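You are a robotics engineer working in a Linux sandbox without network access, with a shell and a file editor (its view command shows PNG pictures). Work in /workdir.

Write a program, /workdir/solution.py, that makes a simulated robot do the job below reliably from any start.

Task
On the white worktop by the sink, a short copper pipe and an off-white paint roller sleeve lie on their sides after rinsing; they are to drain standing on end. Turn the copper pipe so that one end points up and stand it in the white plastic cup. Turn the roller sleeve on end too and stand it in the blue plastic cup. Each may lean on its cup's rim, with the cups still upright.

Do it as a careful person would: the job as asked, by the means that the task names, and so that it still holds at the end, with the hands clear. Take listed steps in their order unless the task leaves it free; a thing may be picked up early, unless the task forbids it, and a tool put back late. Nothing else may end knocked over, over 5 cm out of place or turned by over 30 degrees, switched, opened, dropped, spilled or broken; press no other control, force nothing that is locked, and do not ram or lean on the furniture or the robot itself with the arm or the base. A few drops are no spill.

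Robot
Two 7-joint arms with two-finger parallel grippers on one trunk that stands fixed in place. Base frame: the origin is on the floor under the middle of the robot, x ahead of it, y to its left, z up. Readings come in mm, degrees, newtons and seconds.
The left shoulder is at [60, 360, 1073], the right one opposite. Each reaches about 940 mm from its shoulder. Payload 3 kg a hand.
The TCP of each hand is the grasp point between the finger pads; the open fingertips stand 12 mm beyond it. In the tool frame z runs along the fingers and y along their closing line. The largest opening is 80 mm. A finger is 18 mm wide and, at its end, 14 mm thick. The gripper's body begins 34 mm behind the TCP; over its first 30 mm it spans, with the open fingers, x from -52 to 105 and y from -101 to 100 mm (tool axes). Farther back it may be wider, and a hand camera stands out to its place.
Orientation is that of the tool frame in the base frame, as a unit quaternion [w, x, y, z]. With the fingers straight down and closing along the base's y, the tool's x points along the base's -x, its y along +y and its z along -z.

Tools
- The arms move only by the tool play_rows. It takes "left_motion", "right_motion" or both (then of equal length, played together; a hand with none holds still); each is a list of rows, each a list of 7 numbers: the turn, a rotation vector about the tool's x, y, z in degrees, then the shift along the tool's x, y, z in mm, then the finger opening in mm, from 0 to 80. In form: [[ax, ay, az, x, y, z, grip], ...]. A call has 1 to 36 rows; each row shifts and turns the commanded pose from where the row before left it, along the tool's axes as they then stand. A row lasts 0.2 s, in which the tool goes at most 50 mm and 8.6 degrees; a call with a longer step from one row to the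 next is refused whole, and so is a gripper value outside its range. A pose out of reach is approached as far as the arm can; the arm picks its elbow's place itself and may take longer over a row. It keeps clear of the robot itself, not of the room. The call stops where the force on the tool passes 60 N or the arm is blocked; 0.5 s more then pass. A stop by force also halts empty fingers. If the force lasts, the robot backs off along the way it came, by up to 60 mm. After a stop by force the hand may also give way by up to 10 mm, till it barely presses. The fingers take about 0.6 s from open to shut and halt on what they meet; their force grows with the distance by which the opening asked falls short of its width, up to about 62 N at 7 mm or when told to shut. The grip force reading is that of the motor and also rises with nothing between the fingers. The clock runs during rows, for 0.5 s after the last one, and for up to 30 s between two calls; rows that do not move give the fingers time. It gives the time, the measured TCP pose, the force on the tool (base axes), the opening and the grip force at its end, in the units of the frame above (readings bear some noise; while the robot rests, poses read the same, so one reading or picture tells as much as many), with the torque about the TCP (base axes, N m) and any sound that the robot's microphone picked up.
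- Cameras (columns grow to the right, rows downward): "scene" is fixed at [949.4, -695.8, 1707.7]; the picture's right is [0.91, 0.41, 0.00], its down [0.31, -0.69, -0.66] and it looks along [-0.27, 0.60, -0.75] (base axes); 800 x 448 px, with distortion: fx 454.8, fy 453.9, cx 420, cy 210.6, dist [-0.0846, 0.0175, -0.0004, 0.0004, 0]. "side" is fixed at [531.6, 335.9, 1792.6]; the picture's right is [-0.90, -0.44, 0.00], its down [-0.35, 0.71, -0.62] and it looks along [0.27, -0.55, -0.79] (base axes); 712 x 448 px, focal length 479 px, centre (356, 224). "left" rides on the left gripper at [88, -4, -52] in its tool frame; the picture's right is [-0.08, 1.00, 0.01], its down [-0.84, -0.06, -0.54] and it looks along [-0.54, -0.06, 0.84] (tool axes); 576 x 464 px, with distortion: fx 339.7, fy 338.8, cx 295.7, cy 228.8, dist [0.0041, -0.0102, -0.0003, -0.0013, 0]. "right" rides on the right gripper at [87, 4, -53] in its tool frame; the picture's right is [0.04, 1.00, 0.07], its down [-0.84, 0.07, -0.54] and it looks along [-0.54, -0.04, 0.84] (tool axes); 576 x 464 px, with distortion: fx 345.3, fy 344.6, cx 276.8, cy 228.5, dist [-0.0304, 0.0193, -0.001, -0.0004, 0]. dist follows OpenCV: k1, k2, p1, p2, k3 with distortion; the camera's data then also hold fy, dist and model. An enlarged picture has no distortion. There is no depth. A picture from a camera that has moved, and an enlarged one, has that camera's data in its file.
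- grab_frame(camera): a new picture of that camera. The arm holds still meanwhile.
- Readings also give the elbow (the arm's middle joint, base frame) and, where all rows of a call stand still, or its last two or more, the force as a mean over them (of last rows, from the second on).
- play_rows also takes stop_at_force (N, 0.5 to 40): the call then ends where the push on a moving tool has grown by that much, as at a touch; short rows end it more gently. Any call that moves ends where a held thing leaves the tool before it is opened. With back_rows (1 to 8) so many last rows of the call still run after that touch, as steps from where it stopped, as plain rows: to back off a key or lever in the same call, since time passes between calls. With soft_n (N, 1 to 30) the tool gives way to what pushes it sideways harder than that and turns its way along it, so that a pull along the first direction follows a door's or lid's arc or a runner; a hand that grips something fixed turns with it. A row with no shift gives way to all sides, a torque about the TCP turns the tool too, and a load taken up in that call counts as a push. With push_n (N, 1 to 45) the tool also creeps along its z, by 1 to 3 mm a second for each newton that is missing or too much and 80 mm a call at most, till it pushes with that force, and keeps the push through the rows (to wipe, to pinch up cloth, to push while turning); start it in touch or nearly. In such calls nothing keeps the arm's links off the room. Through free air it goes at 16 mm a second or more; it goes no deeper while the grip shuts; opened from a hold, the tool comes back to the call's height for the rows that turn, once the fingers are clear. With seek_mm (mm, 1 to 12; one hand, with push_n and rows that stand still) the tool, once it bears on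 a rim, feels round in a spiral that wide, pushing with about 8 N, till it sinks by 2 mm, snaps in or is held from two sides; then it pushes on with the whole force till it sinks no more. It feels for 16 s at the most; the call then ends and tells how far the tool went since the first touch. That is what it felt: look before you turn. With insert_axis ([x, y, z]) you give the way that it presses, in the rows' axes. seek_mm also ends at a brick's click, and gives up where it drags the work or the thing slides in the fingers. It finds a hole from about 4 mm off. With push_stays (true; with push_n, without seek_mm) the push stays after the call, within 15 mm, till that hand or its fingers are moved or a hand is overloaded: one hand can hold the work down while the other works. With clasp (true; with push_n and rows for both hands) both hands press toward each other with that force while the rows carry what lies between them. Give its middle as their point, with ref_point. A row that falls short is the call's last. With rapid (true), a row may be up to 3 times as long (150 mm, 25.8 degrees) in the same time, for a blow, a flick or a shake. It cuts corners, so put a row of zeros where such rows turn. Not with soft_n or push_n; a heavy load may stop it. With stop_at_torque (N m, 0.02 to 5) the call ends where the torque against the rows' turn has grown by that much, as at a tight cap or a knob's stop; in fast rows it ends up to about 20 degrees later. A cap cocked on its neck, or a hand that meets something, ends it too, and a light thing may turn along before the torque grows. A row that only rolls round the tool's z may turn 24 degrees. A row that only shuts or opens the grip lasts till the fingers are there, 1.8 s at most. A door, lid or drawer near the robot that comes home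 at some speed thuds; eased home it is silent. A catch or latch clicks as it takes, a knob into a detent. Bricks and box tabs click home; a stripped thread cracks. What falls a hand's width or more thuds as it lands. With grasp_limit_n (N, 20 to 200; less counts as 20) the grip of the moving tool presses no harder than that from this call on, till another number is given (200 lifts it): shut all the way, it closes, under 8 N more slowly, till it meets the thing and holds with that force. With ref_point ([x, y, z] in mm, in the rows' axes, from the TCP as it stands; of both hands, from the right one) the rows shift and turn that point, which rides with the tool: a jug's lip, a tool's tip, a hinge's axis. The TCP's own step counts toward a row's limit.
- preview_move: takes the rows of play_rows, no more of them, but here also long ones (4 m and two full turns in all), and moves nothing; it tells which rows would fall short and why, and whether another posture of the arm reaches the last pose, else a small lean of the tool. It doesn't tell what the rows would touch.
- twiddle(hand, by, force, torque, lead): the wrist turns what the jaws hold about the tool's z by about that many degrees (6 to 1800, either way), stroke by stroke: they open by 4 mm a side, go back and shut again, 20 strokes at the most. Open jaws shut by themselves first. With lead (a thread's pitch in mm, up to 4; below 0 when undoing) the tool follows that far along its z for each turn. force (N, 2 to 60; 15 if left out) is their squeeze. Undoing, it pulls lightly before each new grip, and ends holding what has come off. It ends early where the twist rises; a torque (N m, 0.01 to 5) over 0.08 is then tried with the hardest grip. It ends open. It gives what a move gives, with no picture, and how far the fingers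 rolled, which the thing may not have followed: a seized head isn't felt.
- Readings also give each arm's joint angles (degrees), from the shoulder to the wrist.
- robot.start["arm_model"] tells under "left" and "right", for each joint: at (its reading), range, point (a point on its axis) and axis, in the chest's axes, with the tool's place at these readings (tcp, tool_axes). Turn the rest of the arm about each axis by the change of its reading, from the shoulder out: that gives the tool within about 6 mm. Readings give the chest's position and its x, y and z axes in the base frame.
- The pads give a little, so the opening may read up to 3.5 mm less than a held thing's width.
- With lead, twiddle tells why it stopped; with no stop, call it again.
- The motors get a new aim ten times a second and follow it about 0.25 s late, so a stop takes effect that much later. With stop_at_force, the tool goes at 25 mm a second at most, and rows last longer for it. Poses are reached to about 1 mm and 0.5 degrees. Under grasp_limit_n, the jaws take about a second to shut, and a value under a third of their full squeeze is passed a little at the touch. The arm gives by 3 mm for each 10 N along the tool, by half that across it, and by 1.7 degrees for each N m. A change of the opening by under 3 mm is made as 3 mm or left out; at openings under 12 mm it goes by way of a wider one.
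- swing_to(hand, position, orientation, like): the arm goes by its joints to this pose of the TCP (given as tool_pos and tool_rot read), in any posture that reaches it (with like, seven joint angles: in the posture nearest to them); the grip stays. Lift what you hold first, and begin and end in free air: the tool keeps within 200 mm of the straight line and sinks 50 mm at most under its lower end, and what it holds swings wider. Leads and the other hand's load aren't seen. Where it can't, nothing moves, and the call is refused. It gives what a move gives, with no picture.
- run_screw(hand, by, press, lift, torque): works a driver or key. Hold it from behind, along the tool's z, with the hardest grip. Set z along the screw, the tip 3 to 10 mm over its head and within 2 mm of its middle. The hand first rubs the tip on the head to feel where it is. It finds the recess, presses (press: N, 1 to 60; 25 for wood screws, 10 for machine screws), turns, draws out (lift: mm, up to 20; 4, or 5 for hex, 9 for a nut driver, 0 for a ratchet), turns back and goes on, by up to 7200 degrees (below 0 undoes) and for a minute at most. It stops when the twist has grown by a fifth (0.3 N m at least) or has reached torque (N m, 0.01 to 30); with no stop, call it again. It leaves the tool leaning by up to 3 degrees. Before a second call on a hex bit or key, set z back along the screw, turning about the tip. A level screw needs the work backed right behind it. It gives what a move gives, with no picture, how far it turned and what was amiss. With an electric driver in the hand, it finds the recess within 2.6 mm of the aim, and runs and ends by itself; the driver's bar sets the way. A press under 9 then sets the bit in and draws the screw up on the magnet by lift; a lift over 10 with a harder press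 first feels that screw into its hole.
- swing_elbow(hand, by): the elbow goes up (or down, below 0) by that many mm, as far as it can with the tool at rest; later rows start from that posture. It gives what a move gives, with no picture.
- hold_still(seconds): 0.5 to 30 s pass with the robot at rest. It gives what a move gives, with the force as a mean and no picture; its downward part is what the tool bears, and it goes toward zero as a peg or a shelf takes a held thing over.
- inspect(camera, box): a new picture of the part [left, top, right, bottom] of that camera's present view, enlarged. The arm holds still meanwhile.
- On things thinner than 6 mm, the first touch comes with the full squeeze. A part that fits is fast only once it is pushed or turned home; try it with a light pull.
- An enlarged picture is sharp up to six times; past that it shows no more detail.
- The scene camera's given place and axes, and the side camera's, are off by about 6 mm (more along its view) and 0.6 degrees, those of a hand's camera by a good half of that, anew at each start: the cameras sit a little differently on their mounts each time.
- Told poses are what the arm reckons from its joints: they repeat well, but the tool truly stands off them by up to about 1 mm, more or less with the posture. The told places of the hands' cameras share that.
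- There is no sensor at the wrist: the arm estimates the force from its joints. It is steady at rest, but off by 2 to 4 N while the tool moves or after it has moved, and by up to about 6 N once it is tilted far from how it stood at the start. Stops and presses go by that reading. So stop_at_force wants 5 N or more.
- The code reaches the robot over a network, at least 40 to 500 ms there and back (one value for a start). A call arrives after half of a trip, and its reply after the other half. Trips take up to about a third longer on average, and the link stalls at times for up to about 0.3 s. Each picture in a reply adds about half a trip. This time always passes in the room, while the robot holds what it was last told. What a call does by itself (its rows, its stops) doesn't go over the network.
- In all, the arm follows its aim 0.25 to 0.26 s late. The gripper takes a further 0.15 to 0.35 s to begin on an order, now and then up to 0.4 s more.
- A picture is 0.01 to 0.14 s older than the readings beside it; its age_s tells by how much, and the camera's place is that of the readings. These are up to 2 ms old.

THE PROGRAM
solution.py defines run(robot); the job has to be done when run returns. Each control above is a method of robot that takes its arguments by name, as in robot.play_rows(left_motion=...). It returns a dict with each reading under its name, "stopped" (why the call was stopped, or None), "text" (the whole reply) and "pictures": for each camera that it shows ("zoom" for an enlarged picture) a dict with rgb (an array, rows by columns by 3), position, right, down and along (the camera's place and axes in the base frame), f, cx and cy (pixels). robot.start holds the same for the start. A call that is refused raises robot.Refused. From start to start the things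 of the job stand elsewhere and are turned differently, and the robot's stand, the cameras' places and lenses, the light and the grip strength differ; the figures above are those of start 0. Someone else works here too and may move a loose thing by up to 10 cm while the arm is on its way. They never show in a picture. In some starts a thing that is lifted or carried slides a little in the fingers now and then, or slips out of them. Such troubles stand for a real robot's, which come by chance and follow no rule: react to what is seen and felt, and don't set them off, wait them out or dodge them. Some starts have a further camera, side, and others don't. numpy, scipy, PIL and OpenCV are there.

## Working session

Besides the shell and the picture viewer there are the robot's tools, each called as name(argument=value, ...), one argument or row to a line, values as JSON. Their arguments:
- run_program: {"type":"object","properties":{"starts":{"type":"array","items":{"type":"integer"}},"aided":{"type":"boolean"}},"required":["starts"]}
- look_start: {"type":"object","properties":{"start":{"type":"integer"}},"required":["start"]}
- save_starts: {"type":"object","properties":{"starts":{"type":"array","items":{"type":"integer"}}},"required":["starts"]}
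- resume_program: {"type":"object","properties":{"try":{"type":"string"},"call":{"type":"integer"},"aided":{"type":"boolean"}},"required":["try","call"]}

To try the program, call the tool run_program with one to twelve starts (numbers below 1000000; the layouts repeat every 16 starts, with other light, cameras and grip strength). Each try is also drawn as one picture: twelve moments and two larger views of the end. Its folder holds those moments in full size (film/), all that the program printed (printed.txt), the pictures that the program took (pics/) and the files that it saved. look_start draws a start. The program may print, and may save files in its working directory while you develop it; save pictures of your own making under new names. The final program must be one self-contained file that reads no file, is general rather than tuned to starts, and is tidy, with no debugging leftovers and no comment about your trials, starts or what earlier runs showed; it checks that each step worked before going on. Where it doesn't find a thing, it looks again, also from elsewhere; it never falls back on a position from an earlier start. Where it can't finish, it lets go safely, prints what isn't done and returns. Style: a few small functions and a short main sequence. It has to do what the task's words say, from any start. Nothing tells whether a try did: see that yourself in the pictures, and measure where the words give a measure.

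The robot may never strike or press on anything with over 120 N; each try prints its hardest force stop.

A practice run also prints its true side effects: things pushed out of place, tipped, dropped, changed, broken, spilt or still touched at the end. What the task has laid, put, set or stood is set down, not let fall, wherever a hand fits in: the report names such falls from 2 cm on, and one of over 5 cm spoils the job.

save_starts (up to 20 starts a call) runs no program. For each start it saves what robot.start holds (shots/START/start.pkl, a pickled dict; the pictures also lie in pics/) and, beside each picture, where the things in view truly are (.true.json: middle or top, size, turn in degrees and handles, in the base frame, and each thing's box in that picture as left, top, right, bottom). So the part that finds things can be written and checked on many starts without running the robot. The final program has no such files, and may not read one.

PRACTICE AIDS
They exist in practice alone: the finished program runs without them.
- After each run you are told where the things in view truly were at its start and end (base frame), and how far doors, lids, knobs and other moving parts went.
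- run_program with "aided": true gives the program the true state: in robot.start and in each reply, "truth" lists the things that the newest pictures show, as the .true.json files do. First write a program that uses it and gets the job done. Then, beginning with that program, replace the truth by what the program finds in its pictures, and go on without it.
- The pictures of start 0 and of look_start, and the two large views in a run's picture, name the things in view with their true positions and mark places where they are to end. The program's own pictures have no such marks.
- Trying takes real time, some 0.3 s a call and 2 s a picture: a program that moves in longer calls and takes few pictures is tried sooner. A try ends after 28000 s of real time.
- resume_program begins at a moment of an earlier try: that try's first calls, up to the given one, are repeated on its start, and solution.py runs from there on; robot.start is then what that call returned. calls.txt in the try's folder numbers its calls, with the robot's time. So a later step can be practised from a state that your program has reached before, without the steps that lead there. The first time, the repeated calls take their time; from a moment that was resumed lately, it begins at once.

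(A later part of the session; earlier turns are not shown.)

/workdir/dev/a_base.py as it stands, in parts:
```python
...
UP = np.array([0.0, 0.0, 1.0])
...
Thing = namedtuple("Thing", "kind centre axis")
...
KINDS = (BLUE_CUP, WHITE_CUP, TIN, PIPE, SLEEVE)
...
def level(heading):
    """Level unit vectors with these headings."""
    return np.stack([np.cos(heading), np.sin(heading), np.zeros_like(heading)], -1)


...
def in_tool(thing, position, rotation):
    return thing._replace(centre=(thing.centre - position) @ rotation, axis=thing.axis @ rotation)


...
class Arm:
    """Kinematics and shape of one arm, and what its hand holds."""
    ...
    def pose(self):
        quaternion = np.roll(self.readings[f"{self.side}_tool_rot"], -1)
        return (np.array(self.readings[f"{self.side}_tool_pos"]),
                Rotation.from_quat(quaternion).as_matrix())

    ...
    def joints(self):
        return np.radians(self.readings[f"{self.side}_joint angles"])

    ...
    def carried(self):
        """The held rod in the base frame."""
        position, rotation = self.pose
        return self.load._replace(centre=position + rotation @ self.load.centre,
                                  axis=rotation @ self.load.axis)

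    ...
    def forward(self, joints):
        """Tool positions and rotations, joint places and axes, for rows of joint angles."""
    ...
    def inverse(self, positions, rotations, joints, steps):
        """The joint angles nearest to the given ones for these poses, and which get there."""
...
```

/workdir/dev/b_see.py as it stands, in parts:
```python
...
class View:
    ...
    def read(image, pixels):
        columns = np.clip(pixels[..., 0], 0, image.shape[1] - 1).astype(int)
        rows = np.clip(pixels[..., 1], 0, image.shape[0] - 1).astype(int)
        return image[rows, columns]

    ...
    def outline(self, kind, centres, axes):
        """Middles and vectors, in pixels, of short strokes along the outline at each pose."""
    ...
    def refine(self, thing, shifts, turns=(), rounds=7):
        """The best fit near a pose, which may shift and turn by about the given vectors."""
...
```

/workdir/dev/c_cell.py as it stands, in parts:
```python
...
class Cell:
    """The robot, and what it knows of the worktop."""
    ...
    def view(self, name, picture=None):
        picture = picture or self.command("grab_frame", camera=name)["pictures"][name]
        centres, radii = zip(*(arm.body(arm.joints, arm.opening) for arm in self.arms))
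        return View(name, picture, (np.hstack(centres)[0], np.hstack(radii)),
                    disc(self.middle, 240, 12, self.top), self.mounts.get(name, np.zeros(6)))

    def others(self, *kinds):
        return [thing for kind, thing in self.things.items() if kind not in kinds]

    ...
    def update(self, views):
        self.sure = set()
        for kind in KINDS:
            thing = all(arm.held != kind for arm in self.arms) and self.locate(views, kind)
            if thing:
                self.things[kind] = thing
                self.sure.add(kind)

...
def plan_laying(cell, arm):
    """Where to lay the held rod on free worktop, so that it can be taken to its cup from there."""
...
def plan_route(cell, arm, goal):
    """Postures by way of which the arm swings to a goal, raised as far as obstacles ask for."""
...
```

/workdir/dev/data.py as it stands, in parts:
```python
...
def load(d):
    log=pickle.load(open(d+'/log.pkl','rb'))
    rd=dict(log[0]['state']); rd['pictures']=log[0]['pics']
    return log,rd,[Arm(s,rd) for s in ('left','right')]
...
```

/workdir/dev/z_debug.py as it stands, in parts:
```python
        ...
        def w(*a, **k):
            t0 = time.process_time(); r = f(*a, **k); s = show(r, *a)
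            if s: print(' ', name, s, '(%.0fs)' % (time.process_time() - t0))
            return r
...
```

```bash
cd /workdir && cat dev/d_job.py dev/z_debug.py dev/data.py
```

```text
# ---------------------------------------------------------------- moving

REST = np.radians([0, -35, 0, 135, 0, 80, 0])


def move(cell, arm, position, rotation, step=25, **options):
    """Take the tool straight to a pose, in steps of that many mm. True if it got there."""
    here, facing = arm.pose
    twist = Rotation.from_matrix(facing.T @ rotation).as_rotvec()
    count = min(int(max(norm(position - here) / step, np.degrees(norm(twist)) / 5)) + 1, 36)
    rows = [[*np.degrees(twist) / count,
             *(position - here) @ facing @ turn(twist * i / count) / count,
             0 if arm.held else OPENING] for i in range(count)]
    motion = {f"{arm.side}_motion": np.array(rows).tolist()}
    return not cell.command("play_rows", **motion, **options)["stopped"]


def set_fingers(cell, arm, opening):
    cell.command("play_rows", **{f"{arm.side}_motion": [[0, 0, 0, 0, 0, 0, opening]] * 3})


def lower(cell, arm, position, rotation, beyond):
    """Go down to a pose and a little beyond, until something is felt. Gives the height left."""
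    for depth, step in ((-9, 5), (beyond, 1.2)):
        for _ in range(3):
            before = arm.pose[0][2]
            if move(cell, arm, position - depth * UP, rotation, step, stop_at_force=8):
                break
            if before - arm.pose[0][2] < 1.5:
                return arm.pose[0][2] - position[2]
    return arm.pose[0][2] - position[2]


def rise(cell, arm):
    """Take the hand straight up into free air."""
    position, rotation = arm.pose
    lowest = spine(arm.carried)[:, 2].min() if arm.held else position[2]
    near = [height for x, y, _, height in cell.posts() if norm(position[:2] - (x, y)) < 30]
    lift = cell.top + HOVER + 15 + max(near, default=0) / 2 - lowest
    if lift > 5:
        move(cell, arm, position + lift * UP, rotation)


def swing(cell, arm, goal):
    """Swing an arm to a posture, with the other one at rest."""
    for other in cell.arms:
        target = goal if other is arm else REST
        if other is not arm and abs(other.joints - target).max() > 0.2:
            follow_route(cell, other, target)
    follow_route(cell, arm, goal)


def follow_route(cell, arm, goal):
    arm.barred.append(goal)
    for joints in plan_route(cell, arm, goal):
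        position, rotation, _, _ = arm.forward(joints)
        orientation = np.roll(Rotation.from_matrix(rotation[0]).as_quat(), 1)
        stopped = cell.command("swing_to", hand=arm.side, position=position[0].tolist(),
                               orientation=orientation.tolist(),
                               like=np.degrees(joints).tolist())["stopped"]
        if stopped:
            raise Setback(stopped)
    arm.barred.pop()


# ---------------------------------------------------------------- the steps of the job

def rough_look(cell, views, radius):
    """Find what can be found before the cameras are adjusted, and so the work's middle."""
    cell.things, cell.sightings = {}, []
    for kind in KINDS:
        fits = cell.search(views, kind, cell.middle, radius, 20)
        if fits:
            cell.things[kind] = merge(fits)
            cell.sightings.append(fits)
    if cell.things:
        centres = np.array([thing.centre for thing in cell.others()])
        cell.middle = (centres.min(0) + centres.max(0)) / 2
        cell.top = adjust(cell.sightings, cell.top, 100)[1]


def overviews(cell, swerves):
    """Views of the worktop from the hands, held high over it, and from the fixed cameras."""
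    views = []
    reaches = [norm(cell.middle - arm.shoulder) for arm in cell.arms]
    for arm, reach in zip(cell.arms, reaches):
        for swerve in swerves if reach < min(reaches) + 250 else ():
            rotation = turn((arm.heading(cell.middle) + np.radians(swerve)) * UP) * (-1, 1, -1)
            way = (cell.middle + 170 * rotation[:, 0] - arm.shoulder)[:2]
            place = np.append(arm.shoulder[:2] + unit(way) * min(norm(way), 640), cell.top + 340)
            plan = plan_descents(cell, arm, place[None], rotation[None], [], 0)[0]
            if plan.score > -np.inf:
                swing(cell, arm, plan.joints)
                views.append(cell.view(arm.side))
    return views + [cell.view(name) for name in cell.fixed]


def survey(cell):
    """Find the things and the worktop's height, and adjust the cameras to each other."""
    pictures = cell.robot.start["pictures"]
    for radius in (700, 440):
        views = [cell.view(name, picture) for name, picture in pictures.items()]
        rough_look(cell, views, radius)
    views += overviews(cell, (-28, 28))
    rough_look(cell, views, 440)
    cell.mounts, cell.top = adjust(cell.sightings, cell.top, 100)
    cell.sure = set(cell.things)
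    cell.places = [thing.centre[:2] for thing in cell.others()]
    spots = disc(cell.middle, 340, 20, cell.top + 20)
    votes = 0
    for view in cell.views_of(views):
        pixels = view.project(spots)
        votes += view.read(view.free, pixels) * ((norm(view.read(view.tint, pixels)) > 0.3) - 0.7)
    cell.clutter = spots[votes > 0]


def pick_up(cell, kind):
    """Take a lying rod. Gives the arm, and whether the grasp is one that leads to the cup."""
    (_, arm, joints, position, rotation), tilt, inset, for_cup = choose_grasp(cell, kind)
    swing(cell, arm, joints)
    for height in (HOVER, 38):
        move(cell, arm, position + height * UP, rotation)
        cell.look(arm)
        rod = cell.things[kind]
        rod = rod._replace(axis=rod.axis * np.sign(rod.axis @ rotation[:, 0]))
        if kind not in cell.sure or cell.stands(kind):
            raise Setback(f"the {kind.name} no longer lies where it did")
        aim, facing = grasp_pose(cell, rod, tilt, inset)
        if norm(aim - position) > 15 or facing[:, 1] @ rotation[:, 1] < 0.98:
            raise Setback(f"the {kind.name} has moved")
        position, rotation = aim, facing
    left_over = lower(cell, arm, position, rotation, 14)
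    if left_over > 8:
        arm.barred.append(joints)
        raise Setback(f"the hand met something on its way down to the {kind.name}")
    cell.mounts, cell.top = adjust(cell.sightings, cell.top + left_over + 2, 0.3)
    rod = rod._replace(centre=np.append(rod.centre[:2], cell.top + rest_height(kind)))
    move(cell, arm, *grasp_pose(cell, rod, tilt, inset))
    set_fingers(cell, arm, 0)
    if not 0.9 < arm.opening / kind.radii[0] < 2.3:
        raise Setback(f"the fingers did not close on the {kind.name}")
    arm.load = in_tool(find_gripped(cell.view(arm.side), rod, *arm.pose), *arm.pose)
    arm.held = cell.things.pop(kind).kind
    rise(cell, arm)
    cell.look(arm)
    return arm, for_cup


def let_go(cell, arm):
    """Open the fingers, go up and look at what was left."""
    cell.things[arm.held] = arm.carried._replace(kind=arm.held, axis=-arm.carried.axis)
    arm.held = arm.load = None
    set_fingers(cell, arm, OPENING)
    rise(cell, arm)
    cell.look(arm)


def go_into_cup(cell, arm, plan):
    """Lower the held rod onto its cup's floor, looking on the way. True if it got there."""
    cup, position, rotation = CUP_FOR[arm.held], plan.position, plan.rotation
    heading = np.arctan2(-rotation[0, 1], rotation[1, 1])
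    for height, slack in ((HOVER, 25), (76, 25), (40, 12)):
        if height < HOVER:
            move(cell, arm, position + height * UP, rotation, 5, stop_at_force=10)
        cell.look(arm)
        [aim], [rotation] = cup_poses(cell, arm.load, cup, [heading])
        if norm(aim - position) > slack or (height < cup.length and cup not in cell.sure):
            return False
        position = aim
        move(cell, arm, position + height * UP, rotation, 5)
    spare = position[2] - finger_drop(rotation) - (cell.top + cup.length + 2)
    return lower(cell, arm, position, rotation, min(spare, 6)) < 10


def put_in_cup(cell, arm):
    """Stand the held rod in its cup. False if that can't be done with this hold."""
    for _ in range(3):
        plan = plan_standing(cell, arm, arm.held, arm.load)
        if plan.score < -20:
            break
        swing(cell, arm, plan.joints)
        if go_into_cup(cell, arm, plan):
            let_go(cell, arm)
            return True
        rise(cell, arm)
    return False


def lay_down(cell, arm):
    """Lay the held rod on free worktop."""
    plan = plan_laying(cell, arm)
    if plan.score == -np.inf:
        raise Setback(f"there is no place to lay the {arm.held.name}")
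    swing(cell, arm, plan.joints)
    lower(cell, arm, plan.position, plan.rotation, 6)
    let_go(cell, arm)


def recover(cell):
    """After a setback: empty the hands, take them up into free air and look again."""
    for arm in cell.arms:
        if not arm.held and arm.opening < OPENING - 5:
            set_fingers(cell, arm, OPENING)
        rise(cell, arm)
        if arm.held:
            lay_down(cell, arm)
    cell.look(min(cell.arms, key=lambda arm: norm(arm.pose[0] - cell.middle)))


def is_done(cell, rod):
    return cell.stands(rod) and {rod, CUP_FOR[rod]} <= cell.sure


def stand_in_cup(cell, rod):
    """Go on until the rod is seen to stand in its cup, or the tries are used up."""
    needed, upset = {rod, CUP_FOR[rod]}, False
    for attempt in range(TRIES):
        try:
            if upset:
                recover(cell)
            if not needed <= cell.sure:
                cell.update(overviews(cell, ((0,), (-35, 35), (-15, 50), (-50, 15))[attempt % 4]))
            if not needed <= cell.sure:
                raise Setback("not found: " + ", ".join(kind.name for kind in needed - cell.sure))
            if is_done(cell, rod):
                return
            arm, for_cup = pick_up(cell, rod)
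            if not (for_cup and put_in_cup(cell, arm)):
                lay_down(cell, arm)
            upset = False
        except Setback as why:
            print(f"Setback: {why}")
            upset = True


def run(robot):
    cell = Cell(robot)
    survey(cell)
    for rod in CUP_FOR:
        stand_in_cup(cell, rod)
    swing(cell, cell.arms[0], REST)
    cell.update([cell.view(name) for name in ["left", "right"] + cell.fixed])
    for rod, cup in CUP_FOR.items():
        state = "Done: the {} stands" if is_done(cell, rod) else "Not done: the {} is not seen"
        print(f"{state.format(rod.name)} in the {cup.name}.")


# ---- debug wrapper (development only)
import pickle, time, sys, traceback
_run = run
_N = {'copper ferrule pipe': PIPE, 'mini roller sleeve': SLEEVE, 'white mixing cup': WHITE_CUP, 'blue mixing cup': BLUE_CUP, 'open soap paste tin': TIN}
def run(robot):
    import contextlib
    np.set_printoptions(precision=1, suppress=True, linewidth=200)
    truth = {}; log = []
    if NO_SIDE: robot.start['pictures'].pop('side', None)
    def note(r):
        tr = r.get('truth') or []
        for t in (tr['things'] if isinstance(tr, dict) else tr):
            if t['name'] in _N: truth[_N[t['name']]] = t
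    note(robot.start)
    oc = Cell.command
    def command(self, tool, **k):
        r = oc(self, tool, **k); note(r)
        if r['stopped'] and 'as much as' not in r['stopped']: print('  STOP', r['stopped'])
        for l in r['text'].split('\n'):
            if not l.startswith(('left', 'right', 'chest', 't:', 'taken', 'stopped')): print('  TEXT', l)
        return r
    Cell.command = command
    def report(cell, tag):
        o = []
        for k, t in cell.things.items():
            o.append(k.name[:2] + ('' if k in cell.sure else '?') + ('^' if cell.stands(k) else '') + (' %.0f' % norm((t.centre - truth[k]['centre'])[:2]) if k in truth else ' %.0f,%.0f' % tuple(t.centre[:2])))
        for a in cell.arms:
            if a.held:
                c = a.carried; s = 'held (%.0f,%.0f) %.0fdeg sq%.2f' % (a.load.centre[0], a.load.centre[2], np.degrees(np.arctan2(a.load.axis[2], a.load.axis[0])), a.load.kind.squash)
                if a.held in truth:
                    t = truth[a.held]; s += ' err %.1f tilt %.0f/%.0f' % (norm(c.centre - t['centre']), np.degrees(np.arcsin(min(1, abs(c.axis[2])))), t['tilt'])
                o.append(s)
        print('  ', tag, cell.readings['t'], ' | '.join(o))
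    ou = Cell.update
    def update(self, views):
        before = {k.name: (t.centre, t.axis) for k, t in self.things.items()}
        ou(self, views); report(self, 'look%d' % len(log))
        log.append(dict(pics=[(v.name, {**v.picture, 'rgb': cv2.imencode('.png', v.picture['rgb'])[1]}) for v in views], truth={k.name: t for k, t in truth.items()}, before=before,
            after={k.name: (t.centre, t.axis) for k, t in self.things.items()}, top=self.top, middle=self.middle, mounts=self.mounts, clutter=self.clutter, places=self.places,
            loads=[a.held and (a.held.name, a.load.kind.squash, a.load.centre, a.load.axis) for a in self.arms],
            state={k: v for k, v in self.readings.items() if k not in ('pictures', 'truth')}))
    Cell.update = update
    g = globals()
    def wrap(name, show):
        f = g[name]
        def w(*a, **k):
            t0 = time.process_time(); r = f(*a, **k); s = show(r, *a)
            if s: print(' ', name, s, '(%.0fs)' % (time.process_time() - t0))
            return r
        g[name] = w
    true_top = lambda: truth[BLUE_CUP]['foot_top_z'][0] if BLUE_CUP in truth else 0
    wrap('choose_grasp', lambda r, c, k: f'{k.name} {r[0].arm.side} {r[0].score:.0f} {r[1:]} {np.degrees(r[0].joints).round()}')
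    wrap('go_into_cup', lambda r, c, a, p: f'{r} score {p.score:.0f} {np.degrees(p.joints).round()}')
    wrap('plan_laying', lambda r, *a: f'{r.score:.0f} {r.position}')
    wrap('lower', lambda r, c, *a: f'{r:.1f} top {c.top - true_top():.1f}')
    wrap('rough_look', lambda r, c, *a: report(c, 'rough') or f'top {c.top - true_top():.1f}')
    with open('out.txt', 'w') as f, contextlib.redirect_stdout(f):
        try: _run(robot)
        except Exception: print('CRASH', traceback.format_exc()[-1200:])
        print('cpu', round(time.process_time()))
    pickle.dump((robot.start, log), open('log.pkl', 'wb'))
import pickle,glob,time,sys
exec(open('/workdir/dev/a_base.py').read()); exec(open('/workdir/dev/b_see.py').read())
np.set_printoptions(precision=2, suppress=True, linewidth=190)
NAMES={'copper ferrule pipe':PIPE,'mini roller sleeve':SLEEVE,'white mixing cup':WHITE_CUP,'blue mixing cup':BLUE_CUP,'open soap paste tin':TIN}
def truth_things(tr):
    out={}
    for n,t in tr.items():
        if n in NAMES:
            k=NAMES[n]; out[k]=Thing(k,np.array(t['centre']),UP if k.upright or t['tilt']>60 else level(np.radians(t['yaw'])))
    return out
def load(d):
    log=pickle.load(open(d+'/log.pkl','rb'))
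    rd=dict(log[0]['state']); rd['pictures']=log[0]['pics']
    return log,rd,[Arm(s,rd) for s in ('left','right')]
def balls(arms):
    b=[a.body(a.joints,a.opening,a.load) for a in arms]
    return np.concatenate([c[0] for c,_ in b]),np.concatenate([r for _,r in b])
def draw(view,things,scale=1):
    im=view.picture['rgb'][:,:,::-1].copy(); im[view.free==0]//=2
    im=cv2.resize(im,None,fx=scale,fy=scale)
    for t in things:
        m,_=view.outline(t.kind,t.centre[None],t.axis[None])
        for p in m[0]:
            if abs(p).max()<5000: cv2.circle(im,(p*scale).astype(int).tolist(),1,(0,0,255),-1)
    return im
RUNS=sorted(glob.glob('/workdir/runs/009_*')+glob.glob('/workdir/runs/010_*'),key=lambda d:int(d.split('start')[1]))
```

```bash
cd /workdir && ls runs/011_start5 && cat runs/011_start5/out.txt | cut -c1-220; cat dev/t7.py; cat dev/sheet.py
```

```text
calls.txt
film
film.png
log.pkl
out.txt
pics
printed.txt
solution.py
   rough 0.0 bl? 5 | wh? 3 | so? 784,102 | co? 6 | ro? 1
  rough_look top -6.2 (12s)
   rough 0.0 bl? 5 | wh? 5 | so? 781,104 | co? 4 | ro? 6
  rough_look top -3.5 (6s)
   rough 32.7 bl? 5 | wh? 4 | so? 6 | co? 3 | ro? 4
  rough_look top -2.2 (23s)
  choose_grasp copper pipe right 26 [30, 25, True] [ 21.  33.  -3.  80. -31.  67. -86.] (2s)
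   look0 60.5 bl 1 | wh 1 | so 2 | co 0 | ro 1
   look1 62.8 bl 1 | wh 1 | so 2 | co 1 | ro 1
  lower 0.3 top -2.2 (0s)
   look2 75.6 bl 1 | wh 1 | so 2 | ro 1 | held (28,21) 30deg sq1.06 err 1.2 tilt 0/0
   look3 80.0 bl 0 | wh 1 | so 2 | ro 1 | held (29,18) 31deg sq1.06 err 3.1 tilt 89/90
   look4 83.7 bl 2 | wh 1 | so 2 | ro 1 | held (28,18) 31deg sq1.06 err 2.8 tilt 90/89
   look5 87.6 bl 1 | wh 1 | so 2 | ro 1 | held (16,12) 29deg sq1.06 err 14.0 tilt 88/89
  go_into_cup False score 29 [ 25.  37.  -4.  84.  16.  -0. -13.] (2s)
   look6 91.2 bl 1 | wh 1 | so 2 | ro 1 | held (28,19) 30deg sq1.06 err 2.3 tilt 89/91
   look7 95.3 bl 1 | wh 1 | so 2 | ro 1 | held (28,19) 30deg sq1.06 err 2.7 tilt 90/90
   look8 99.2 bl 1 | wh 1 | so 2 | ro 1 | held (13,10) 29deg sq1.06 err 17.1 tilt 89/90
  go_into_cup False score 16 [ 25.  38.  -3.  84.  20.  -3. -17.] (2s)
   look9 102.5 bl 0 | wh 1 | so 2 | ro 1 | held (28,19) 30deg sq1.06 err 2.4 tilt 89/91
   look10 106.8 bl 1 | wh 1 | so 2 | ro 1 | held (28,19) 30deg sq1.06 err 2.5 tilt 90/90
   look11 110.7 bl 2 | wh 1 | so 2 | ro 1 | held (13,11) 30deg sq1.06 err 17.2 tilt 90/90
  go_into_cup False score 13 [ 25.  38.  -2.  84.  20.  -3. -17.] (2s)
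  plan_laying 47 [ 774.3 -239.5  935. ] (1s)
  lower 0.2 top 0.1 (0s)
   look12 133.3 bl 1 | wh 1 | so 2 | ro 1 | co 1
  choose_grasp copper pipe right 27 [40, 25, True] [  26.   20.  -18.  112.   -8.    9. -161.] (1s)
   look13 137.4 bl 1 | wh 1 | so 2 | ro 1 | co 1
   look14 139.5 bl 1 | wh 1 | so 2 | ro 1 | co 2
  lower -1.8 top 0.1 (0s)
   look15 152.0 bl 1 | wh 1 | so 2 | ro 1 | held (26,27) 41deg sq1.06 err 0.6 tilt 1/0
   look16 159.7 bl 1 | wh 1 | so 2 | ro 1 | held (26,27) 41deg sq1.06 err 1.3 tilt 90/89
   look17 163.4 bl 0 | wh 1 | so 2 | ro 1 | held (26,27) 41deg sq1.06 err 1.8 tilt 90/89
   look18 167.4 bl 1 | wh 1 | so 2 | ro 1 | held (19,20) 41deg sq1.06 err 8.8 tilt 90/89
  lower 9.1 top 0.3 (0s)
  go_into_cup True score 30 [20. 36.  1. 78. -2. 17.  1.] (2s)
   look19 176.1 bl 1 | wh 1 | so 2 | ro 1 | co^ 1
  choose_grasp roller sleeve left 24 [40, 13, True] [  33.   13.   -2.  116.  -51.   22. -109.] (1s)
   look20 185.9 bl 1 | wh 0 | so 1 | ro 1 | co^ 0
   look21 188.6 bl 1 | wh 2 | so 3 | ro 1 | co^ 0
Setback: the roller sleeve has moved
   look22 191.1 bl 1 | wh 1 | so 1 | ro 2 | co^ 0
  choose_grasp roller sleeve left 17 [45, 13, True] [ 10.  21.  29. 107. -72.  33. -93.] (1s)
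   look23 196.1 bl 1 | wh 0 | so 0 | ro 2 | co^ 0
   look24 198.6 bl 1 | wh 2 | so 3 | ro 2 | co^ 0
  lower -1.7 top 0.3 (0s)
   look25 211.7 bl 1 | wh 1 | so 0 | co^ 0 | held (27,34) 46deg sq0.66 err 5.3 tilt 1/0
   look26 217.2 bl 1 | wh? 1 | so 3 | co^ 4 | held (28,28) 45deg sq0.66 err 1.5 tilt 89/89
   look27 221.7 bl 1 | wh 2 | so 3 | co?^ 4 | held (26,27) 45deg sq0.66 err 3.2 tilt 90/90
   look28 226.2 bl 1 | wh 2 | so 4 | co?^ 4 | held (16,18) 46deg sq0.66 err 16.0 tilt 88/90
  go_into_cup False score 24 [ 18.  54.   5.  43.  16.  42. -29.] (4s)
   look29 230.6 bl 1 | wh? 2 | so 4 | co?^ 4 | held (27,36) 46deg sq0.66 err 6.8 tilt 89/89
   look30 236.1 bl 1 | wh? 2 | so 4 | co?^ 4 | held (29,33) 50deg sq0.66 err 5.0 tilt 85/90
   look31 241.2 bl 1 | wh 2 | so 4 | co?^ 4 | held (18,24) 48deg sq0.66 err 9.6 tilt 88/85
  go_into_cup False score 7 [ 22.  54.  -2.  47.  14.  37. -17.] (5s)
   look32 246.0 bl 1 | wh 2 | so 4 | co^ 2 | held (26,18) 39deg sq0.66 err 11.1 tilt 81/87
   look33 250.2 bl 1 | wh? 2 | so 4 | co?^ 2 | held (29,39) 53deg sq0.66 err 9.1 tilt 75/96
   look34 255.8 bl 0 | wh 2 | so 4 | co?^ 2 | held (19,23) 45deg sq0.66 err 9.4 tilt 82/82
  go_into_cup False score 15 [ 18.  57.   4.  39.  15.  45. -27.] (4s)
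  plan_laying 25 [670.7 -23.4 935.4] (1s)
Setback: swing_to was refused: it found no way there; nothing moved
  plan_laying 24 [ 760.7 -173.4  935.4] (1s)
Setback: swing_to was refused: it found no way there; nothing moved
  plan_laying 23 [ 760.7 -173.4  935.4] (1s)
Setback: swing_to was refused: it found no way there; nothing moved
  plan_laying 23 [670.7 -53.2 935.4] (1s)
  lower 0.3 top 0.5 (0s)
   look35 283.1 bl 1 | wh 0 | so 2 | co^ 2 | ro 1
   look36 283.1 bl 1 | wh 1 | so 2 | co^ 2 | ro 1
  choose_grasp roller sleeve left 18 [45, 13, True] [ 24.  32.  23.  87. -63.  65. -77.] (1s)
   look37 288.6 bl 1 | wh 1 | so 1 | co^ 0 | ro 1
   look38 291.4 bl 1 | wh 1 | so 2 | co^ 0 | ro 2
  lower -2.0 top 0.5 (0s)
   look39 305.0 bl 1 | wh 1 | so 1 | co^ 2 | held (25,29) 42deg sq0.67 err 2.0 tilt 3/0
   look40 310.0 bl 1 | wh? 1 | so 3 | co?^ 2 | held (26,49) 51deg sq0.67 err 20.9 tilt 82/92
   look41 315.4 bl 1 | wh? 1 | so 3 | co?^ 2 | held (26,35) 49deg sq0.67 err 8.2 tilt 88/84
   look42 320.7 bl 1 | wh 2 | so 3 | co?^ 2 | held (19,22) 39deg sq0.67 err 8.4 tilt 80/86
  go_into_cup False score 14 [ 21.  50.  -1.  54.  15.  29. -19.] (4s)
   look43 326.0 bl 1 | wh 2 | so 3 | co^ 2 | held (26,29) 46deg sq0.67 err 0.8 tilt 83/96
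   look44 329.6 bl 1 | wh 1 | so 3 | co^ 1 | held (25,43) 50deg sq0.67 err 15.4 tilt 84/92
   look45 333.8 bl 1 | wh 2 | so 4 | co^ 1 | held (25,43) 50deg sq0.67 err 15.6 tilt 89/87
  lower -6.5 top 0.5 (0s)
  go_into_cup True score 4 [  2.  62.  39.  41.   1.  44. -48.] (3s)
   look46 344.1 bl 2 | wh 2 | so 4 | co^ 9 | ro^ 2
   look47 349.6 bl 2 | wh 1 | so 1 | co^ 0 | ro^ 2
Done: the copper pipe stands in the white cup.
Done: the roller sleeve stands in the blue cup.
cpu 108
exec(open('/workdir/dev/data.py').read())
Z=np.zeros(6); G={}
for d in RUNS[int(sys.argv[1])::2]:
    log,rd,arms=load(d); T=truth_things(log[2]['truth']); top=T[PIPE].centre[2]-13
    W=(T[PIPE].centre+T[BLUE_CUP].centre)/2
    def mk(err,top,use):
        views=[]
        for e in log[:3]:
            rd.update(e['state'])
            for c,p in e['pics'].items():
                if e['tag']=='survey' or c in use: views.append(View(c,p,balls(arms),disc(W,200,15,top),err.get(c,Z)))
        return views
    o=[]
    for use in (('scene',),('scene','left','right'),('scene','left','right','side')):
        views=mk({},top+5,use)
        S=[settle(views,T[k]._replace(centre=T[k].centre+5*UP),14) for k in T]
        err,dz=adjust(S); t2=top+5+dz
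        views=mk(err,t2,use)
        F={k:settle(views,T[k]._replace(centre=T[k].centre+(5+dz)*UP),8) for k in T if k is not TIN}
        o.append('dz %5.1f '%(5+dz)+' '.join('%2.0f'%norm((merge(F[k]).centre-T[k].centre)[:2]) for k in F))
    print(d[-2:],' | '.join(o),flush=True)
    pickle.dump((err,t2),open(d+'/cal.pkl','wb'))
    for rb in (24,25,26,27,28):
        for rt in (34.5,35.2,36):
            G.setdefault((rb,rt),[]).extend(f.match for k in (BLUE_CUP,) for f in settle(views[-2:],merge(F[k])._replace(kind=k._replace(radii=(rb,rt))),3))
print({k:round(float(np.mean(v)),3) for k,v in G.items()})
import pickle,sys,cv2,numpy as np
log=pickle.load(open(sys.argv[1]+'/log.pkl','rb'))
ims=[]
for e in log[1:]:
    for c,p in e['pics'].items():
        if c in('left','right') and e['tag'] not in ('low','end','open'):
            im=cv2.resize(p['rgb'][:,:,::-1],(360,290),interpolation=cv2.INTER_AREA); cv2.putText(im,e['tag'],(5,20),0,.6,(0,0,255),2); ims.append(im)
while len(ims)%4: ims.append(ims[0]*0)
cv2.imwrite('pics/a.png',np.vstack([np.hstack(ims[i:i+4]) for i in range(0,len(ims),4)]))
```

```bash
cd /workdir && cat > dev/logs.py <<'EOF'
import pickle,glob,time,sys,os
sys.path.insert(0,'/workdir/dev')
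for f in ('a_base','b_see','c_cell','d_job'): exec(open(f'/workdir/dev/{f}.py').read())
np.set_printoptions(precision=2, suppress=True, linewidth=190)
BY={k.name:k for k in KINDS}
class Fake:
    Refused=Exception
    def __init__(s,start): s.start=start
def open_log(d):
    start,log=pickle.load(open(f'/workdir/runs/{d}/log.pkl','rb')); return Cell(Fake(start)),log
def restore(cell,e,which='before'):
    cell.readings.update(e['state']); cell.top=e['top']; cell.middle=e['middle']; cell.mounts=e['mounts']; cell.clutter=e['clutter']; cell.places=e['places']
    cell.things={BY[n]:Thing(BY[n],*v) for n,v in e[which].items()}
    for a,l in zip(cell.arms,e['loads']):
        a.held=l and BY[l[0]]; a.load=l and Thing(BY[l[0]]._replace(squash=l[1]),l[2],l[3])
    return [cell.view(n,{**p,'rgb':cv2.imdecode(p['rgb'],1)}) for n,p in e['pics']]
def draw(view,things,scale=1,shade=True,cols=((0,0,255),)):
    im=view.picture['rgb'][:,:,::-1].copy()
    if shade: im[view.free==0]=(im[view.free==0]*0.7).astype(np.uint8)
    im=cv2.resize(im,None,fx=scale,fy=scale)
    for i,t in enumerate(things):
        m,_=view.outline(t.kind,t.centre[None],t.axis[None])
        for p in m[0]:
            if abs(p).max()<5000: cv2.circle(im,(p*scale).astype(int).tolist(),1,cols[i%len(cols)],-1)
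    return im
def sheet(ims,n,name='a'):
    ims=list(ims); h=max(i.shape[0] for i in ims); w=max(i.shape[1] for i in ims)
    ims=[cv2.copyMakeBorder(i,0,h-i.shape[0],0,w-i.shape[1],0) for i in ims]
    while len(ims)%n: ims.append(ims[0]*0)
    cv2.imwrite(f'/workdir/pics/{name}.png',np.vstack([np.hstack(ims[i:i+n]) for i in range(0,len(ims),n)]))
def label(im,s): cv2.putText(im,str(s),(5,20),0,.6,(0,0,255),2); return im
EOF
cat > /tmp/v.py <<'EOF'
exec(open('/workdir/dev/logs.py').read())
cell,log=open_log('011_start5'); ims=[]
for i in (25,26,27,28,40,44):
    v=restore(cell,log[i]); a=[a for a in cell.arms if a.held][0]
    ims.append(label(draw(v[0],[a.carried]),i))
sheet(ims,3)
EOF
python3 /tmp/v.py
```

```text
(no output)
```

View /workdir/pics/a.png

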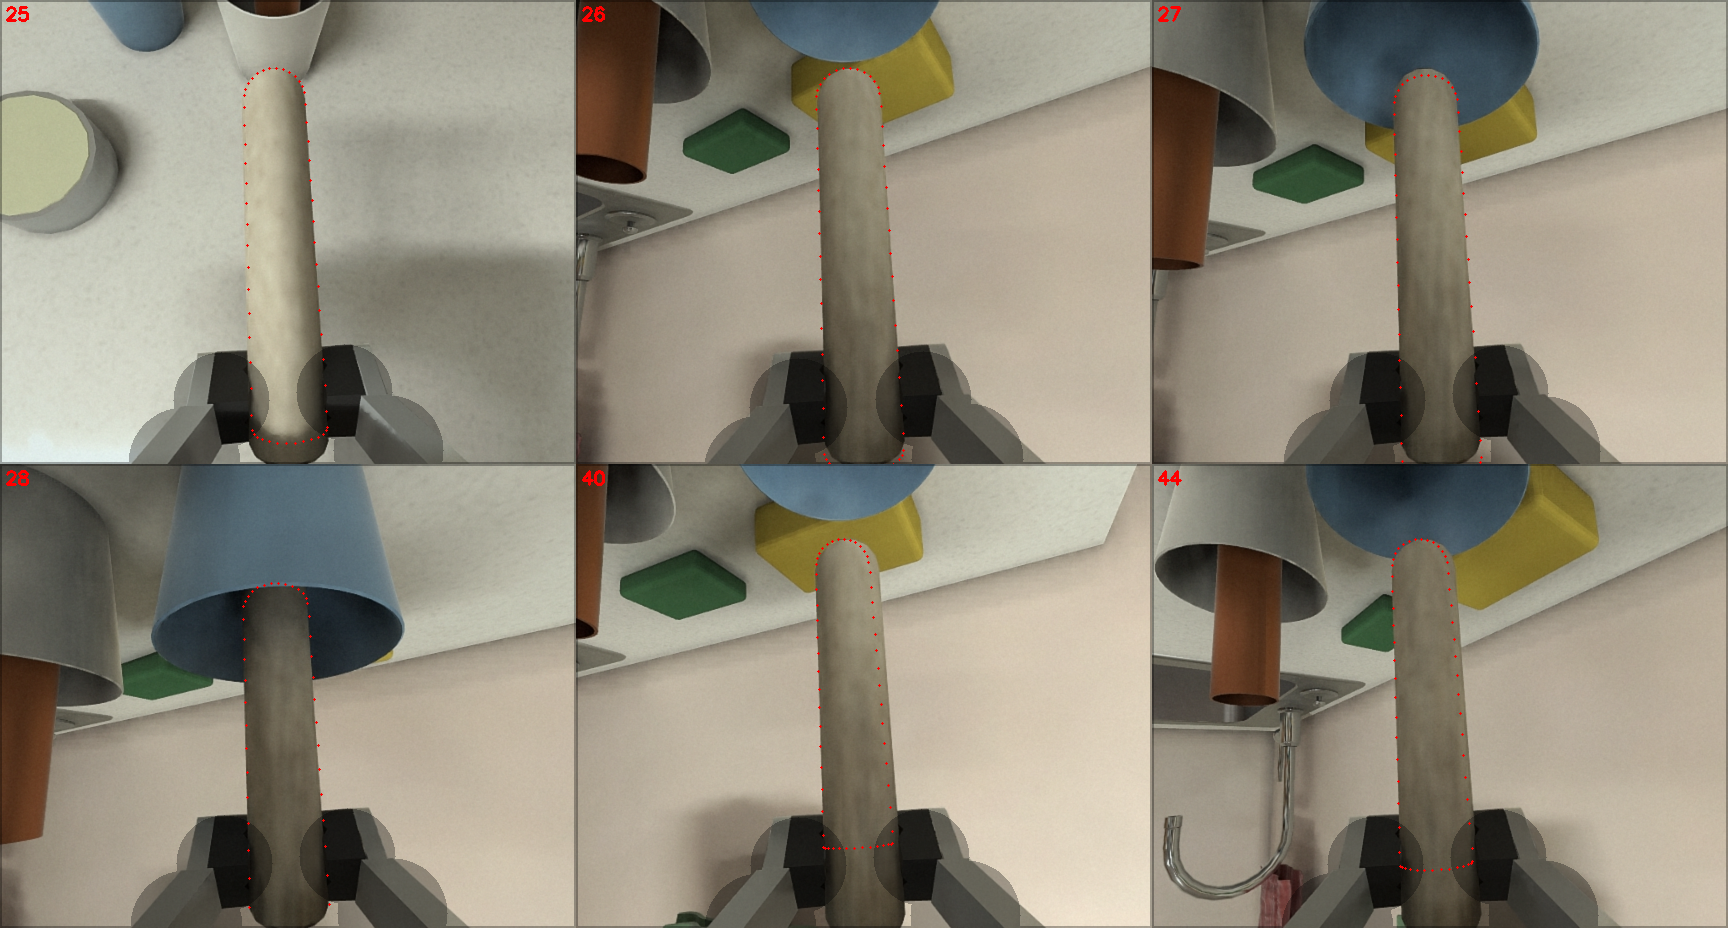

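```bash
cd /workdir && cat > /tmp/v.py <<'EOF'
exec(open('/workdir/dev/logs.py').read())
cell,log=open_log('011_start5'); ims=[]
print(log[40]['truth']['roller sleeve'])
for grp in ((25,26,27,29,30,32,33),(39,40,41,43,44)):
    v=restore(cell,log[grp[0]]); a=[a for a in cell.arms if a.held][0]
    t=log[grp[0]]['truth']['roller sleeve']; ax=level(np.radians(t['yaw'])); ax*=np.sign(ax@a.carried.axis)
    L=in_tool(a.carried._replace(centre=np.array(t['centre']),axis=ax),*a.pose); print('true',L.centre,L.axis,'fit',a.load.centre,a.load.axis)
    for i in grp:
        v=restore(cell,log[i]); a.load=L; rod=a.carried; h=a.pose[1][:,1]
        t=log[i]['truth']['roller sleeve']
        f0=v[0].refine(rod,[0*h],rounds=1)
        fs=[v[0].refine(rod._replace(kind=rod.kind._replace(squash=s)),[1.5*h],[0.02*np.cross(h,rod.axis)]) for s in np.arange(.6,.76,.01)]
        f=max(fs,key=lambda f:f.match); l=in_tool(f.thing,*a.pose)
        print(i,a.opening,(np.array(t['centre'])-a.pose[0])@a.pose[1],'%.2f'%f0.match,'%.2f %.2f'%(f.match,f.thing.kind.squash),l.centre[1].round(2),l.axis[1].round(3),np.array([f.match for f in fs]))
EOF
python3 /tmp/v.py
```

```text
{'name': 'mini roller sleeve', 'centre': [900.0, 31.0, 1083.0], 'size': [100.0, 31.0, 31.0], 'yaw': -25.0, 'tilt': 92, 'foot_top_z': [1033.0, 1134.0]}
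true [26.99  1.05 28.61] [0.71 0.02 0.71] fit [26.91  1.11 33.91] [0.7  0.01 0.72]
25 18.8 [26.99  1.05 28.61] 0.29 0.63 0.65 0.44 0.012 [0.37 0.41 0.47 0.53 0.6  0.63 0.63 0.59 0.49 0.38 0.34 0.33 0.33 0.31 0.31 0.31 0.31]
26 18.8 [27.34  0.54 29.77] 0.31 0.37 0.66 1.37 0.007 [0.21 0.22 0.25 0.27 0.34 0.37 0.37 0.35 0.28 0.22 0.22 0.21 0.2  0.2  0.2  0.2  0.18]
27 18.8 [26.92  0.01 29.51] 0.46 0.54 0.65 0.85 0.009 [0.33 0.33 0.38 0.44 0.53 0.54 0.52 0.47 0.37 0.3  0.26 0.25 0.24 0.26 0.26 0.27 0.26]
29 18.8 [27.64  0.34 29.05] 0.14 0.51 0.65 0.39 0.008 [0.31 0.31 0.36 0.41 0.5  0.51 0.5  0.46 0.38 0.31 0.29 0.25 0.25 0.26 0.25 0.25 0.24]
30 18.8 [26.64  0.03 28.65] 0.34 0.62 0.65 0.62 0.006 [0.37 0.38 0.4  0.48 0.59 0.62 0.61 0.55 0.4  0.33 0.3  0.3  0.3  0.3  0.3  0.29 0.29]
32 18.8 [26.52 -0.62 28.88] 0.12 0.45 0.65 0.37 0.001 [0.28 0.28 0.32 0.35 0.43 0.45 0.44 0.4  0.32 0.26 0.25 0.24 0.24 0.24 0.24 0.23 0.23]
33 18.8 [27.18  0.08 29.93] 0.19 0.53 0.65 0.53 0.006 [0.3  0.32 0.35 0.46 0.52 0.53 0.51 0.45 0.34 0.29 0.28 0.28 0.28 0.28 0.28 0.28 0.27]
true [25.52  0.05 26.87] [0.71 0.   0.71] fit [24.7   0.05 28.74] [ 0.74 -0.    0.67]
39 18.8 [25.52  0.05 26.87] 0.48 0.67 0.65 0.43 0.001 [0.38 0.4  0.48 0.55 0.62 0.67 0.66 0.63 0.51 0.39 0.37 0.37 0.36 0.37 0.37 0.36 0.34]
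40 18.8 [25.76 -0.03 28.44] 0.08 0.65 0.66 1.01 0.002 [0.35 0.36 0.39 0.49 0.62 0.65 0.65 0.61 0.49 0.36 0.36 0.34 0.32 0.33 0.32 0.31 0.3 ]
41 18.8 [25.15 -0.88 27.49] 0.36 0.52 0.65 0.38 0.003 [0.31 0.34 0.38 0.44 0.51 0.52 0.51 0.45 0.37 0.31 0.28 0.27 0.27 0.27 0.27 0.27 0.25]
43 18.8 [25.2  -0.22 28.14] 0.50 0.69 0.65 0.31 0.0 [0.37 0.38 0.43 0.56 0.66 0.69 0.67 0.6  0.47 0.37 0.36 0.37 0.36 0.36 0.35 0.35 0.33]
44 18.8 [25.45 -0.58 27.82] 0.31 0.72 0.65 0.66 0.004 [0.4  0.41 0.45 0.6  0.69 0.72 0.7  0.64 0.49 0.41 0.39 0.39 0.39 0.36 0.36 0.37 0.37]
```

```bash
cd /workdir && grep -n -i -B3 -A8 "refus" runs/011_start5/calls.txt | cut -c1-330 | head -40; wc -l runs/011_start5/calls.txt; sed -n 150,175p runs/011_start5/calls.txt | cut -c1-300
```

```text
244 runs/011_start5/calls.txt
150 226.2 s grab_frame
151 226.4 s grab_frame
152 229.4 s play_rows
153 230.6 s swing_to
154 230.7 s grab_frame
155 230.8 s grab_frame
156 234.1 s play_rows
157 236.1 s play_rows
158 236.2 s grab_frame
159 236.3 s grab_frame
160 239.0 s play_rows
161 241.2 s play_rows
162 241.2 s grab_frame
163 241.4 s grab_frame
164 243.8 s play_rows
165 244.9 s swing_to
166 246.0 s swing_to
167 246.1 s grab_frame
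168 246.2 s grab_frame
169 248.2 s play_rows
170 250.2 s play_rows
171 250.3 s grab_frame
172 250.4 s grab_frame
173 253.7 s play_rows
174 255.8 s play_rows
175 255.9 s grab_frame
```

```bash
cd /workdir && sed -n 175,195p runs/011_start5/calls.txt | tr '\n' ';'; cat > /tmp/v.py <<'EOF'
exec(open('/workdir/dev/logs.py').read())
cell,log=open_log('011_start5'); ims=[]
v=restore(cell,log[34],'after'); a=[a for a in cell.arms if a.held][0]
print(np.degrees(a.joints),a.pose[0])
p,r=a.pose; q,ok=a.inverse((p+85*UP)[None],r[None],a.joints[None],20); cell.readings['left_joint angles']=np.degrees(q[0])
pl=plan_laying(cell,a); print(np.degrees(q),np.degrees(pl.joints))
for j in plan_route(cell,a,pl.joints): print(np.degrees(j),a.forward(j)[0])
print(log[35]['state']['left_joint angles'],log[35]['state']['right_joint angles'],log[35]['state']['right_tool_pos'])
for i in (19,46,47):
    v=restore(cell,log[i],'after')
    ims+=[label(draw(w,cell.others())[:448,:576] if w.name!='scene' else draw(w,cell.others(),2)[200:648,600:1176],i) for w in v[-2:]]
sheet(ims[0::2]+ims[1::2],3)
EOF
python3 /tmp/v.py
```

```text
175 255.9 s grab_frame;176 256.0 s grab_frame;177 258.2 s play_rows;178 260.4 s play_rows;179 262.4 s play_rows;180 264.6 s play_rows;181 267.2 s swing_to;182 268.5 s swing_to;183 269.9 s swing_to;184 274.7 s play_rows;185 277.9 s play_rows;186 279.8 s play_rows;187 281.5 s play_rows;188 283.1 s play_rows;189 283.2 s grab_frame;190 283.3 s grab_frame;191 284.6 s grab_frame;192 284.7 s grab_frame;193 287.9 s swing_to;194 288.6 s play_rows;195 288.7 s grab_frame;[ 17.3  69.7   9.4  22.2   5.6  53.5 -23.4] [ 899.5   31.2 1060.9]
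[[ 18.4   73.12  14.58   8.86  -0.9   74.44 -21.03]] [  40.38   19.69   -8.12  115.4     4.11    0.44 -180.26]
[ 23.89  49.76   8.9   35.5    0.36  55.94 -60.84] [[ 822.53  -54.03 1226.14]]
[  29.39   36.4     3.23   62.13    1.61   37.44 -100.65] [[ 785.02  -88.78 1215.9 ]]
[  34.89   23.05   -2.44   88.77    2.86   18.94 -140.45] [[ 733.71  -72.69 1197.13]]
[  40.38   19.69   -8.12  115.4     4.11    0.44 -180.26] [[ 670.75  -23.39 1045.38]]
[25.4, 30.4, 21.8, 86.9, -61.5, 65.2, -78.5] [0.2, -35.0, -0.2, 135.0, 0.0, 80.0, 0.0] [426.7, -360.0, 1186.4]
```

View /workdir/pics/a.png

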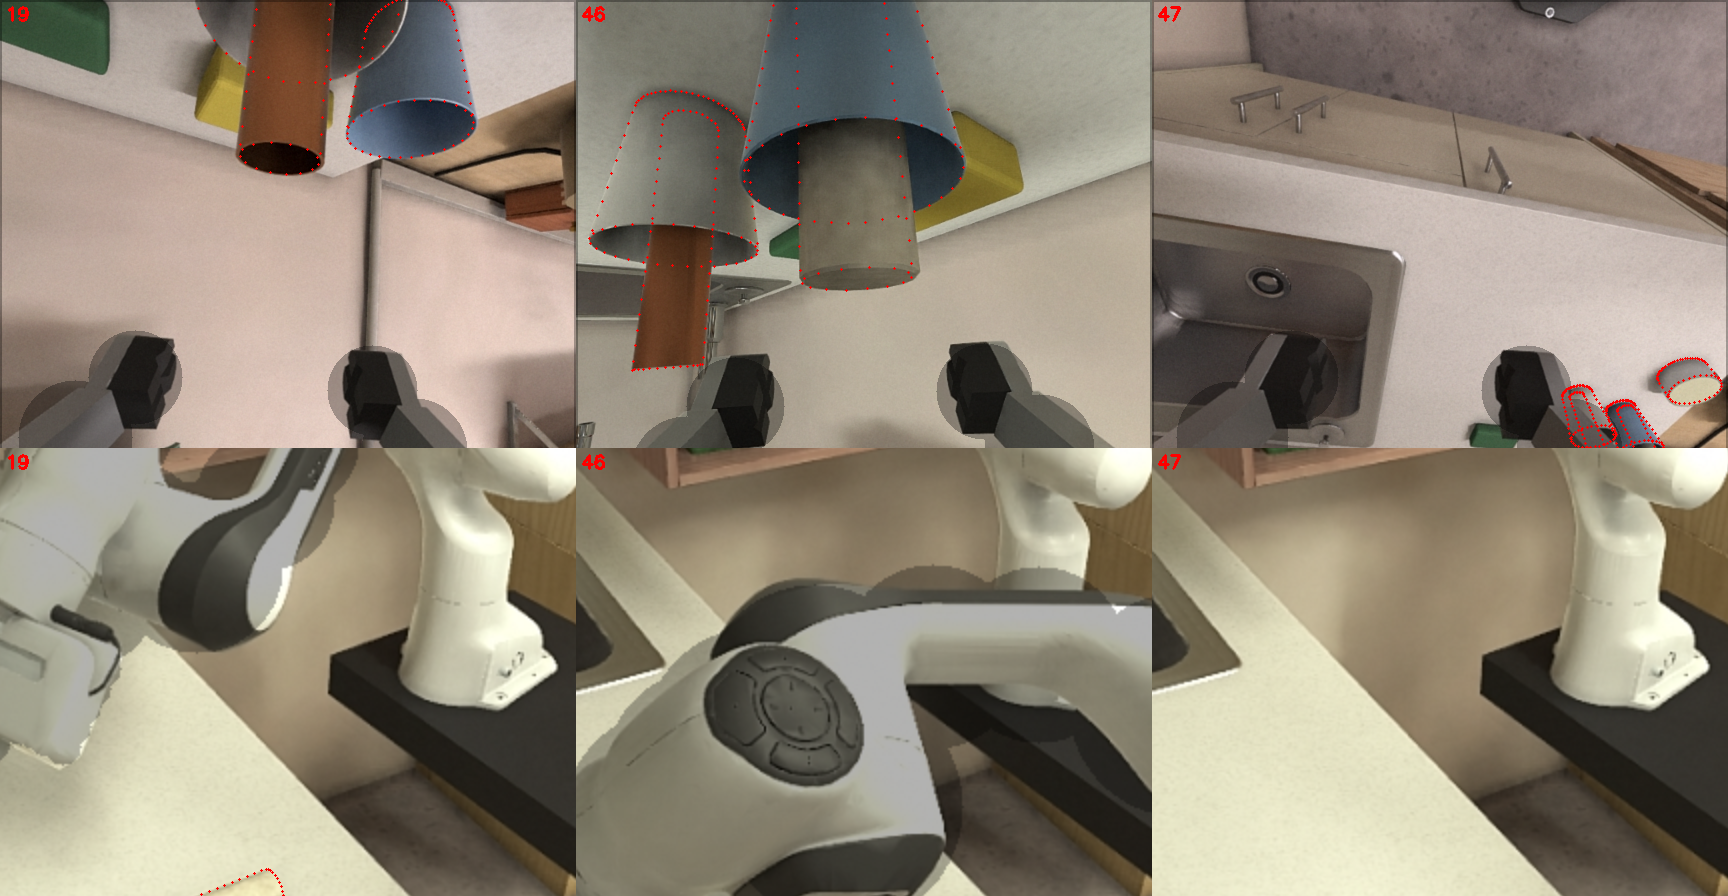

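```bash
cd /workdir && python3 - <<'EOF'
import pickle
start,log=pickle.load(open('runs/011_start5/log.pkl','rb'))
src=open('dev/a_base.py').read()
src+=f'''
MODEL={start["arm_model"]!r}
def run(robot):
    rd=dict(robot.start); rd['arm_model']=MODEL; rd.update(robot.grab_frame(camera='left'))
    arm=Arm('left',rd); print(np.degrees(arm.joints),arm.pose[0])
    for goal in np.radians([[23.89,49.76,8.9,35.5,0.36,55.94,-60.84],[29.39,36.4,3.23,62.13,1.61,37.44,-100.65],[34.89,23.05,-2.44,88.77,2.86,18.94,-140.45]]):
      for share in (1,.5,.25,.1):
        j=arm.joints+share*(goal-arm.joints); p,r,_,_=arm.forward(j)
        try:
            rd.update(robot.swing_to(hand='left',position=p[0].tolist(),orientation=np.roll(Rotation.from_matrix(r[0]).as_quat(),1).tolist(),like=np.degrees(j).tolist())); print('ok',share,np.degrees(arm.joints),rd['stopped']); break
        except robot.Refused as e: print(share,p,e)
'''
open('solution.py','w').write(src)
EOF
```

```text
(no output)
```

resume_program(
  try="011_start5",
  call=177,
  aided=true,
)

```text
start 5: the program ran to its end; ended at 264 s after 6 calls; force stops 0; side effects: mini roller sleeve is still touched; picture: runs/012_start5/film.png
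truly, at the start (base frame, mm): copper ferrule pipe middle [790.0, -242.0, 931.0], turned 116.0 degrees; white mixing cup middle [859.0, -61.0, 954.0], turned 179.0 degrees; mini roller sleeve middle [673.0, 5.0, 934.0], turned -4.0 degrees; blue mixing cup middle [900.0, 31.0, 954.0], turned -98.0 degrees
truly, at the end (base frame, mm): copper ferrule pipe middle [860.0, -63.0, 982.0], turned -134.0 degrees; white mixing cup middle [859.0, -61.0, 954.0], turned 179.0 degrees; mini roller sleeve middle [773.0, -78.0, 1193.0], turned -5.0 degrees; blue mixing cup middle [900.0, 31.0, 954.0], turned -98.0 degrees; open soap paste tin middle [782.0, 97.0, 933.0], turned 116.0 degrees; green hand towel middle [1059.0, -150.0, 1335.0], its own corners [[1056.0, -272.0, 1228.0], [1091.0, -46.0, 1231.0], [1058.0, -39.0, 1225.0], [1034.0, -258.0, 1227.0]], 8% lying open; yellow sponge middle [1001.0, -28.0, 936.0]; green scouring pad middle [995.0, -189.0, 928.0]
truly, parts that move: hide glue heater switch turns from 0 (shut) to 90 (open) degrees: 0 at the start, 0 to 0 on the way, 0 at the end; brush sink cupboard door turns from 0 (shut) to 94 (open) degrees: 0 at the start, 0 to 0 on the way, 0 at the end
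[ 16.2  67.2  11.8  27.    3.5  51.4 -23.2] [ 899.9   31.1 1061.2]
1 [[ 822.54098896  -54.28796152 1226.16698425]] it found no way there; nothing moved
ok 0.5 [ 19.4  58.2  12.1  32.    0.1  53.5 -41.3] None
1 [[ 784.97949161  -89.09763784 1216.00071578]] it found no way there; nothing moved
ok 0.5 [ 23.8  47.6   8.9  46.6  -0.5  46.  -70.2] None
ok 1 [  33.7   23.1   -1.1   88.6    2.    19.3 -140.1] None
```

```bash
cd /workdir && python3 - <<'EOF'
s=open('solution.py').read()
s=s[:s.index('    for goal in')]+'''
    print(np.degrees(arm.low),np.degrees(arm.high))
    p,r=arm.pose; rows=[[0,0,0,*(20*UP@r),0]]*4
    print(robot.preview_move(left_motion=np.array(rows).tolist())['text'])
    x=robot.play_rows(left_motion=np.array(rows).tolist()); rd.update(x); print([l for l in x['text'].split('\\n') if not l.startswith(('right','chest'))])
'''
open('solution.py','w').write(s)
EOF
```

```text
(no output)
```

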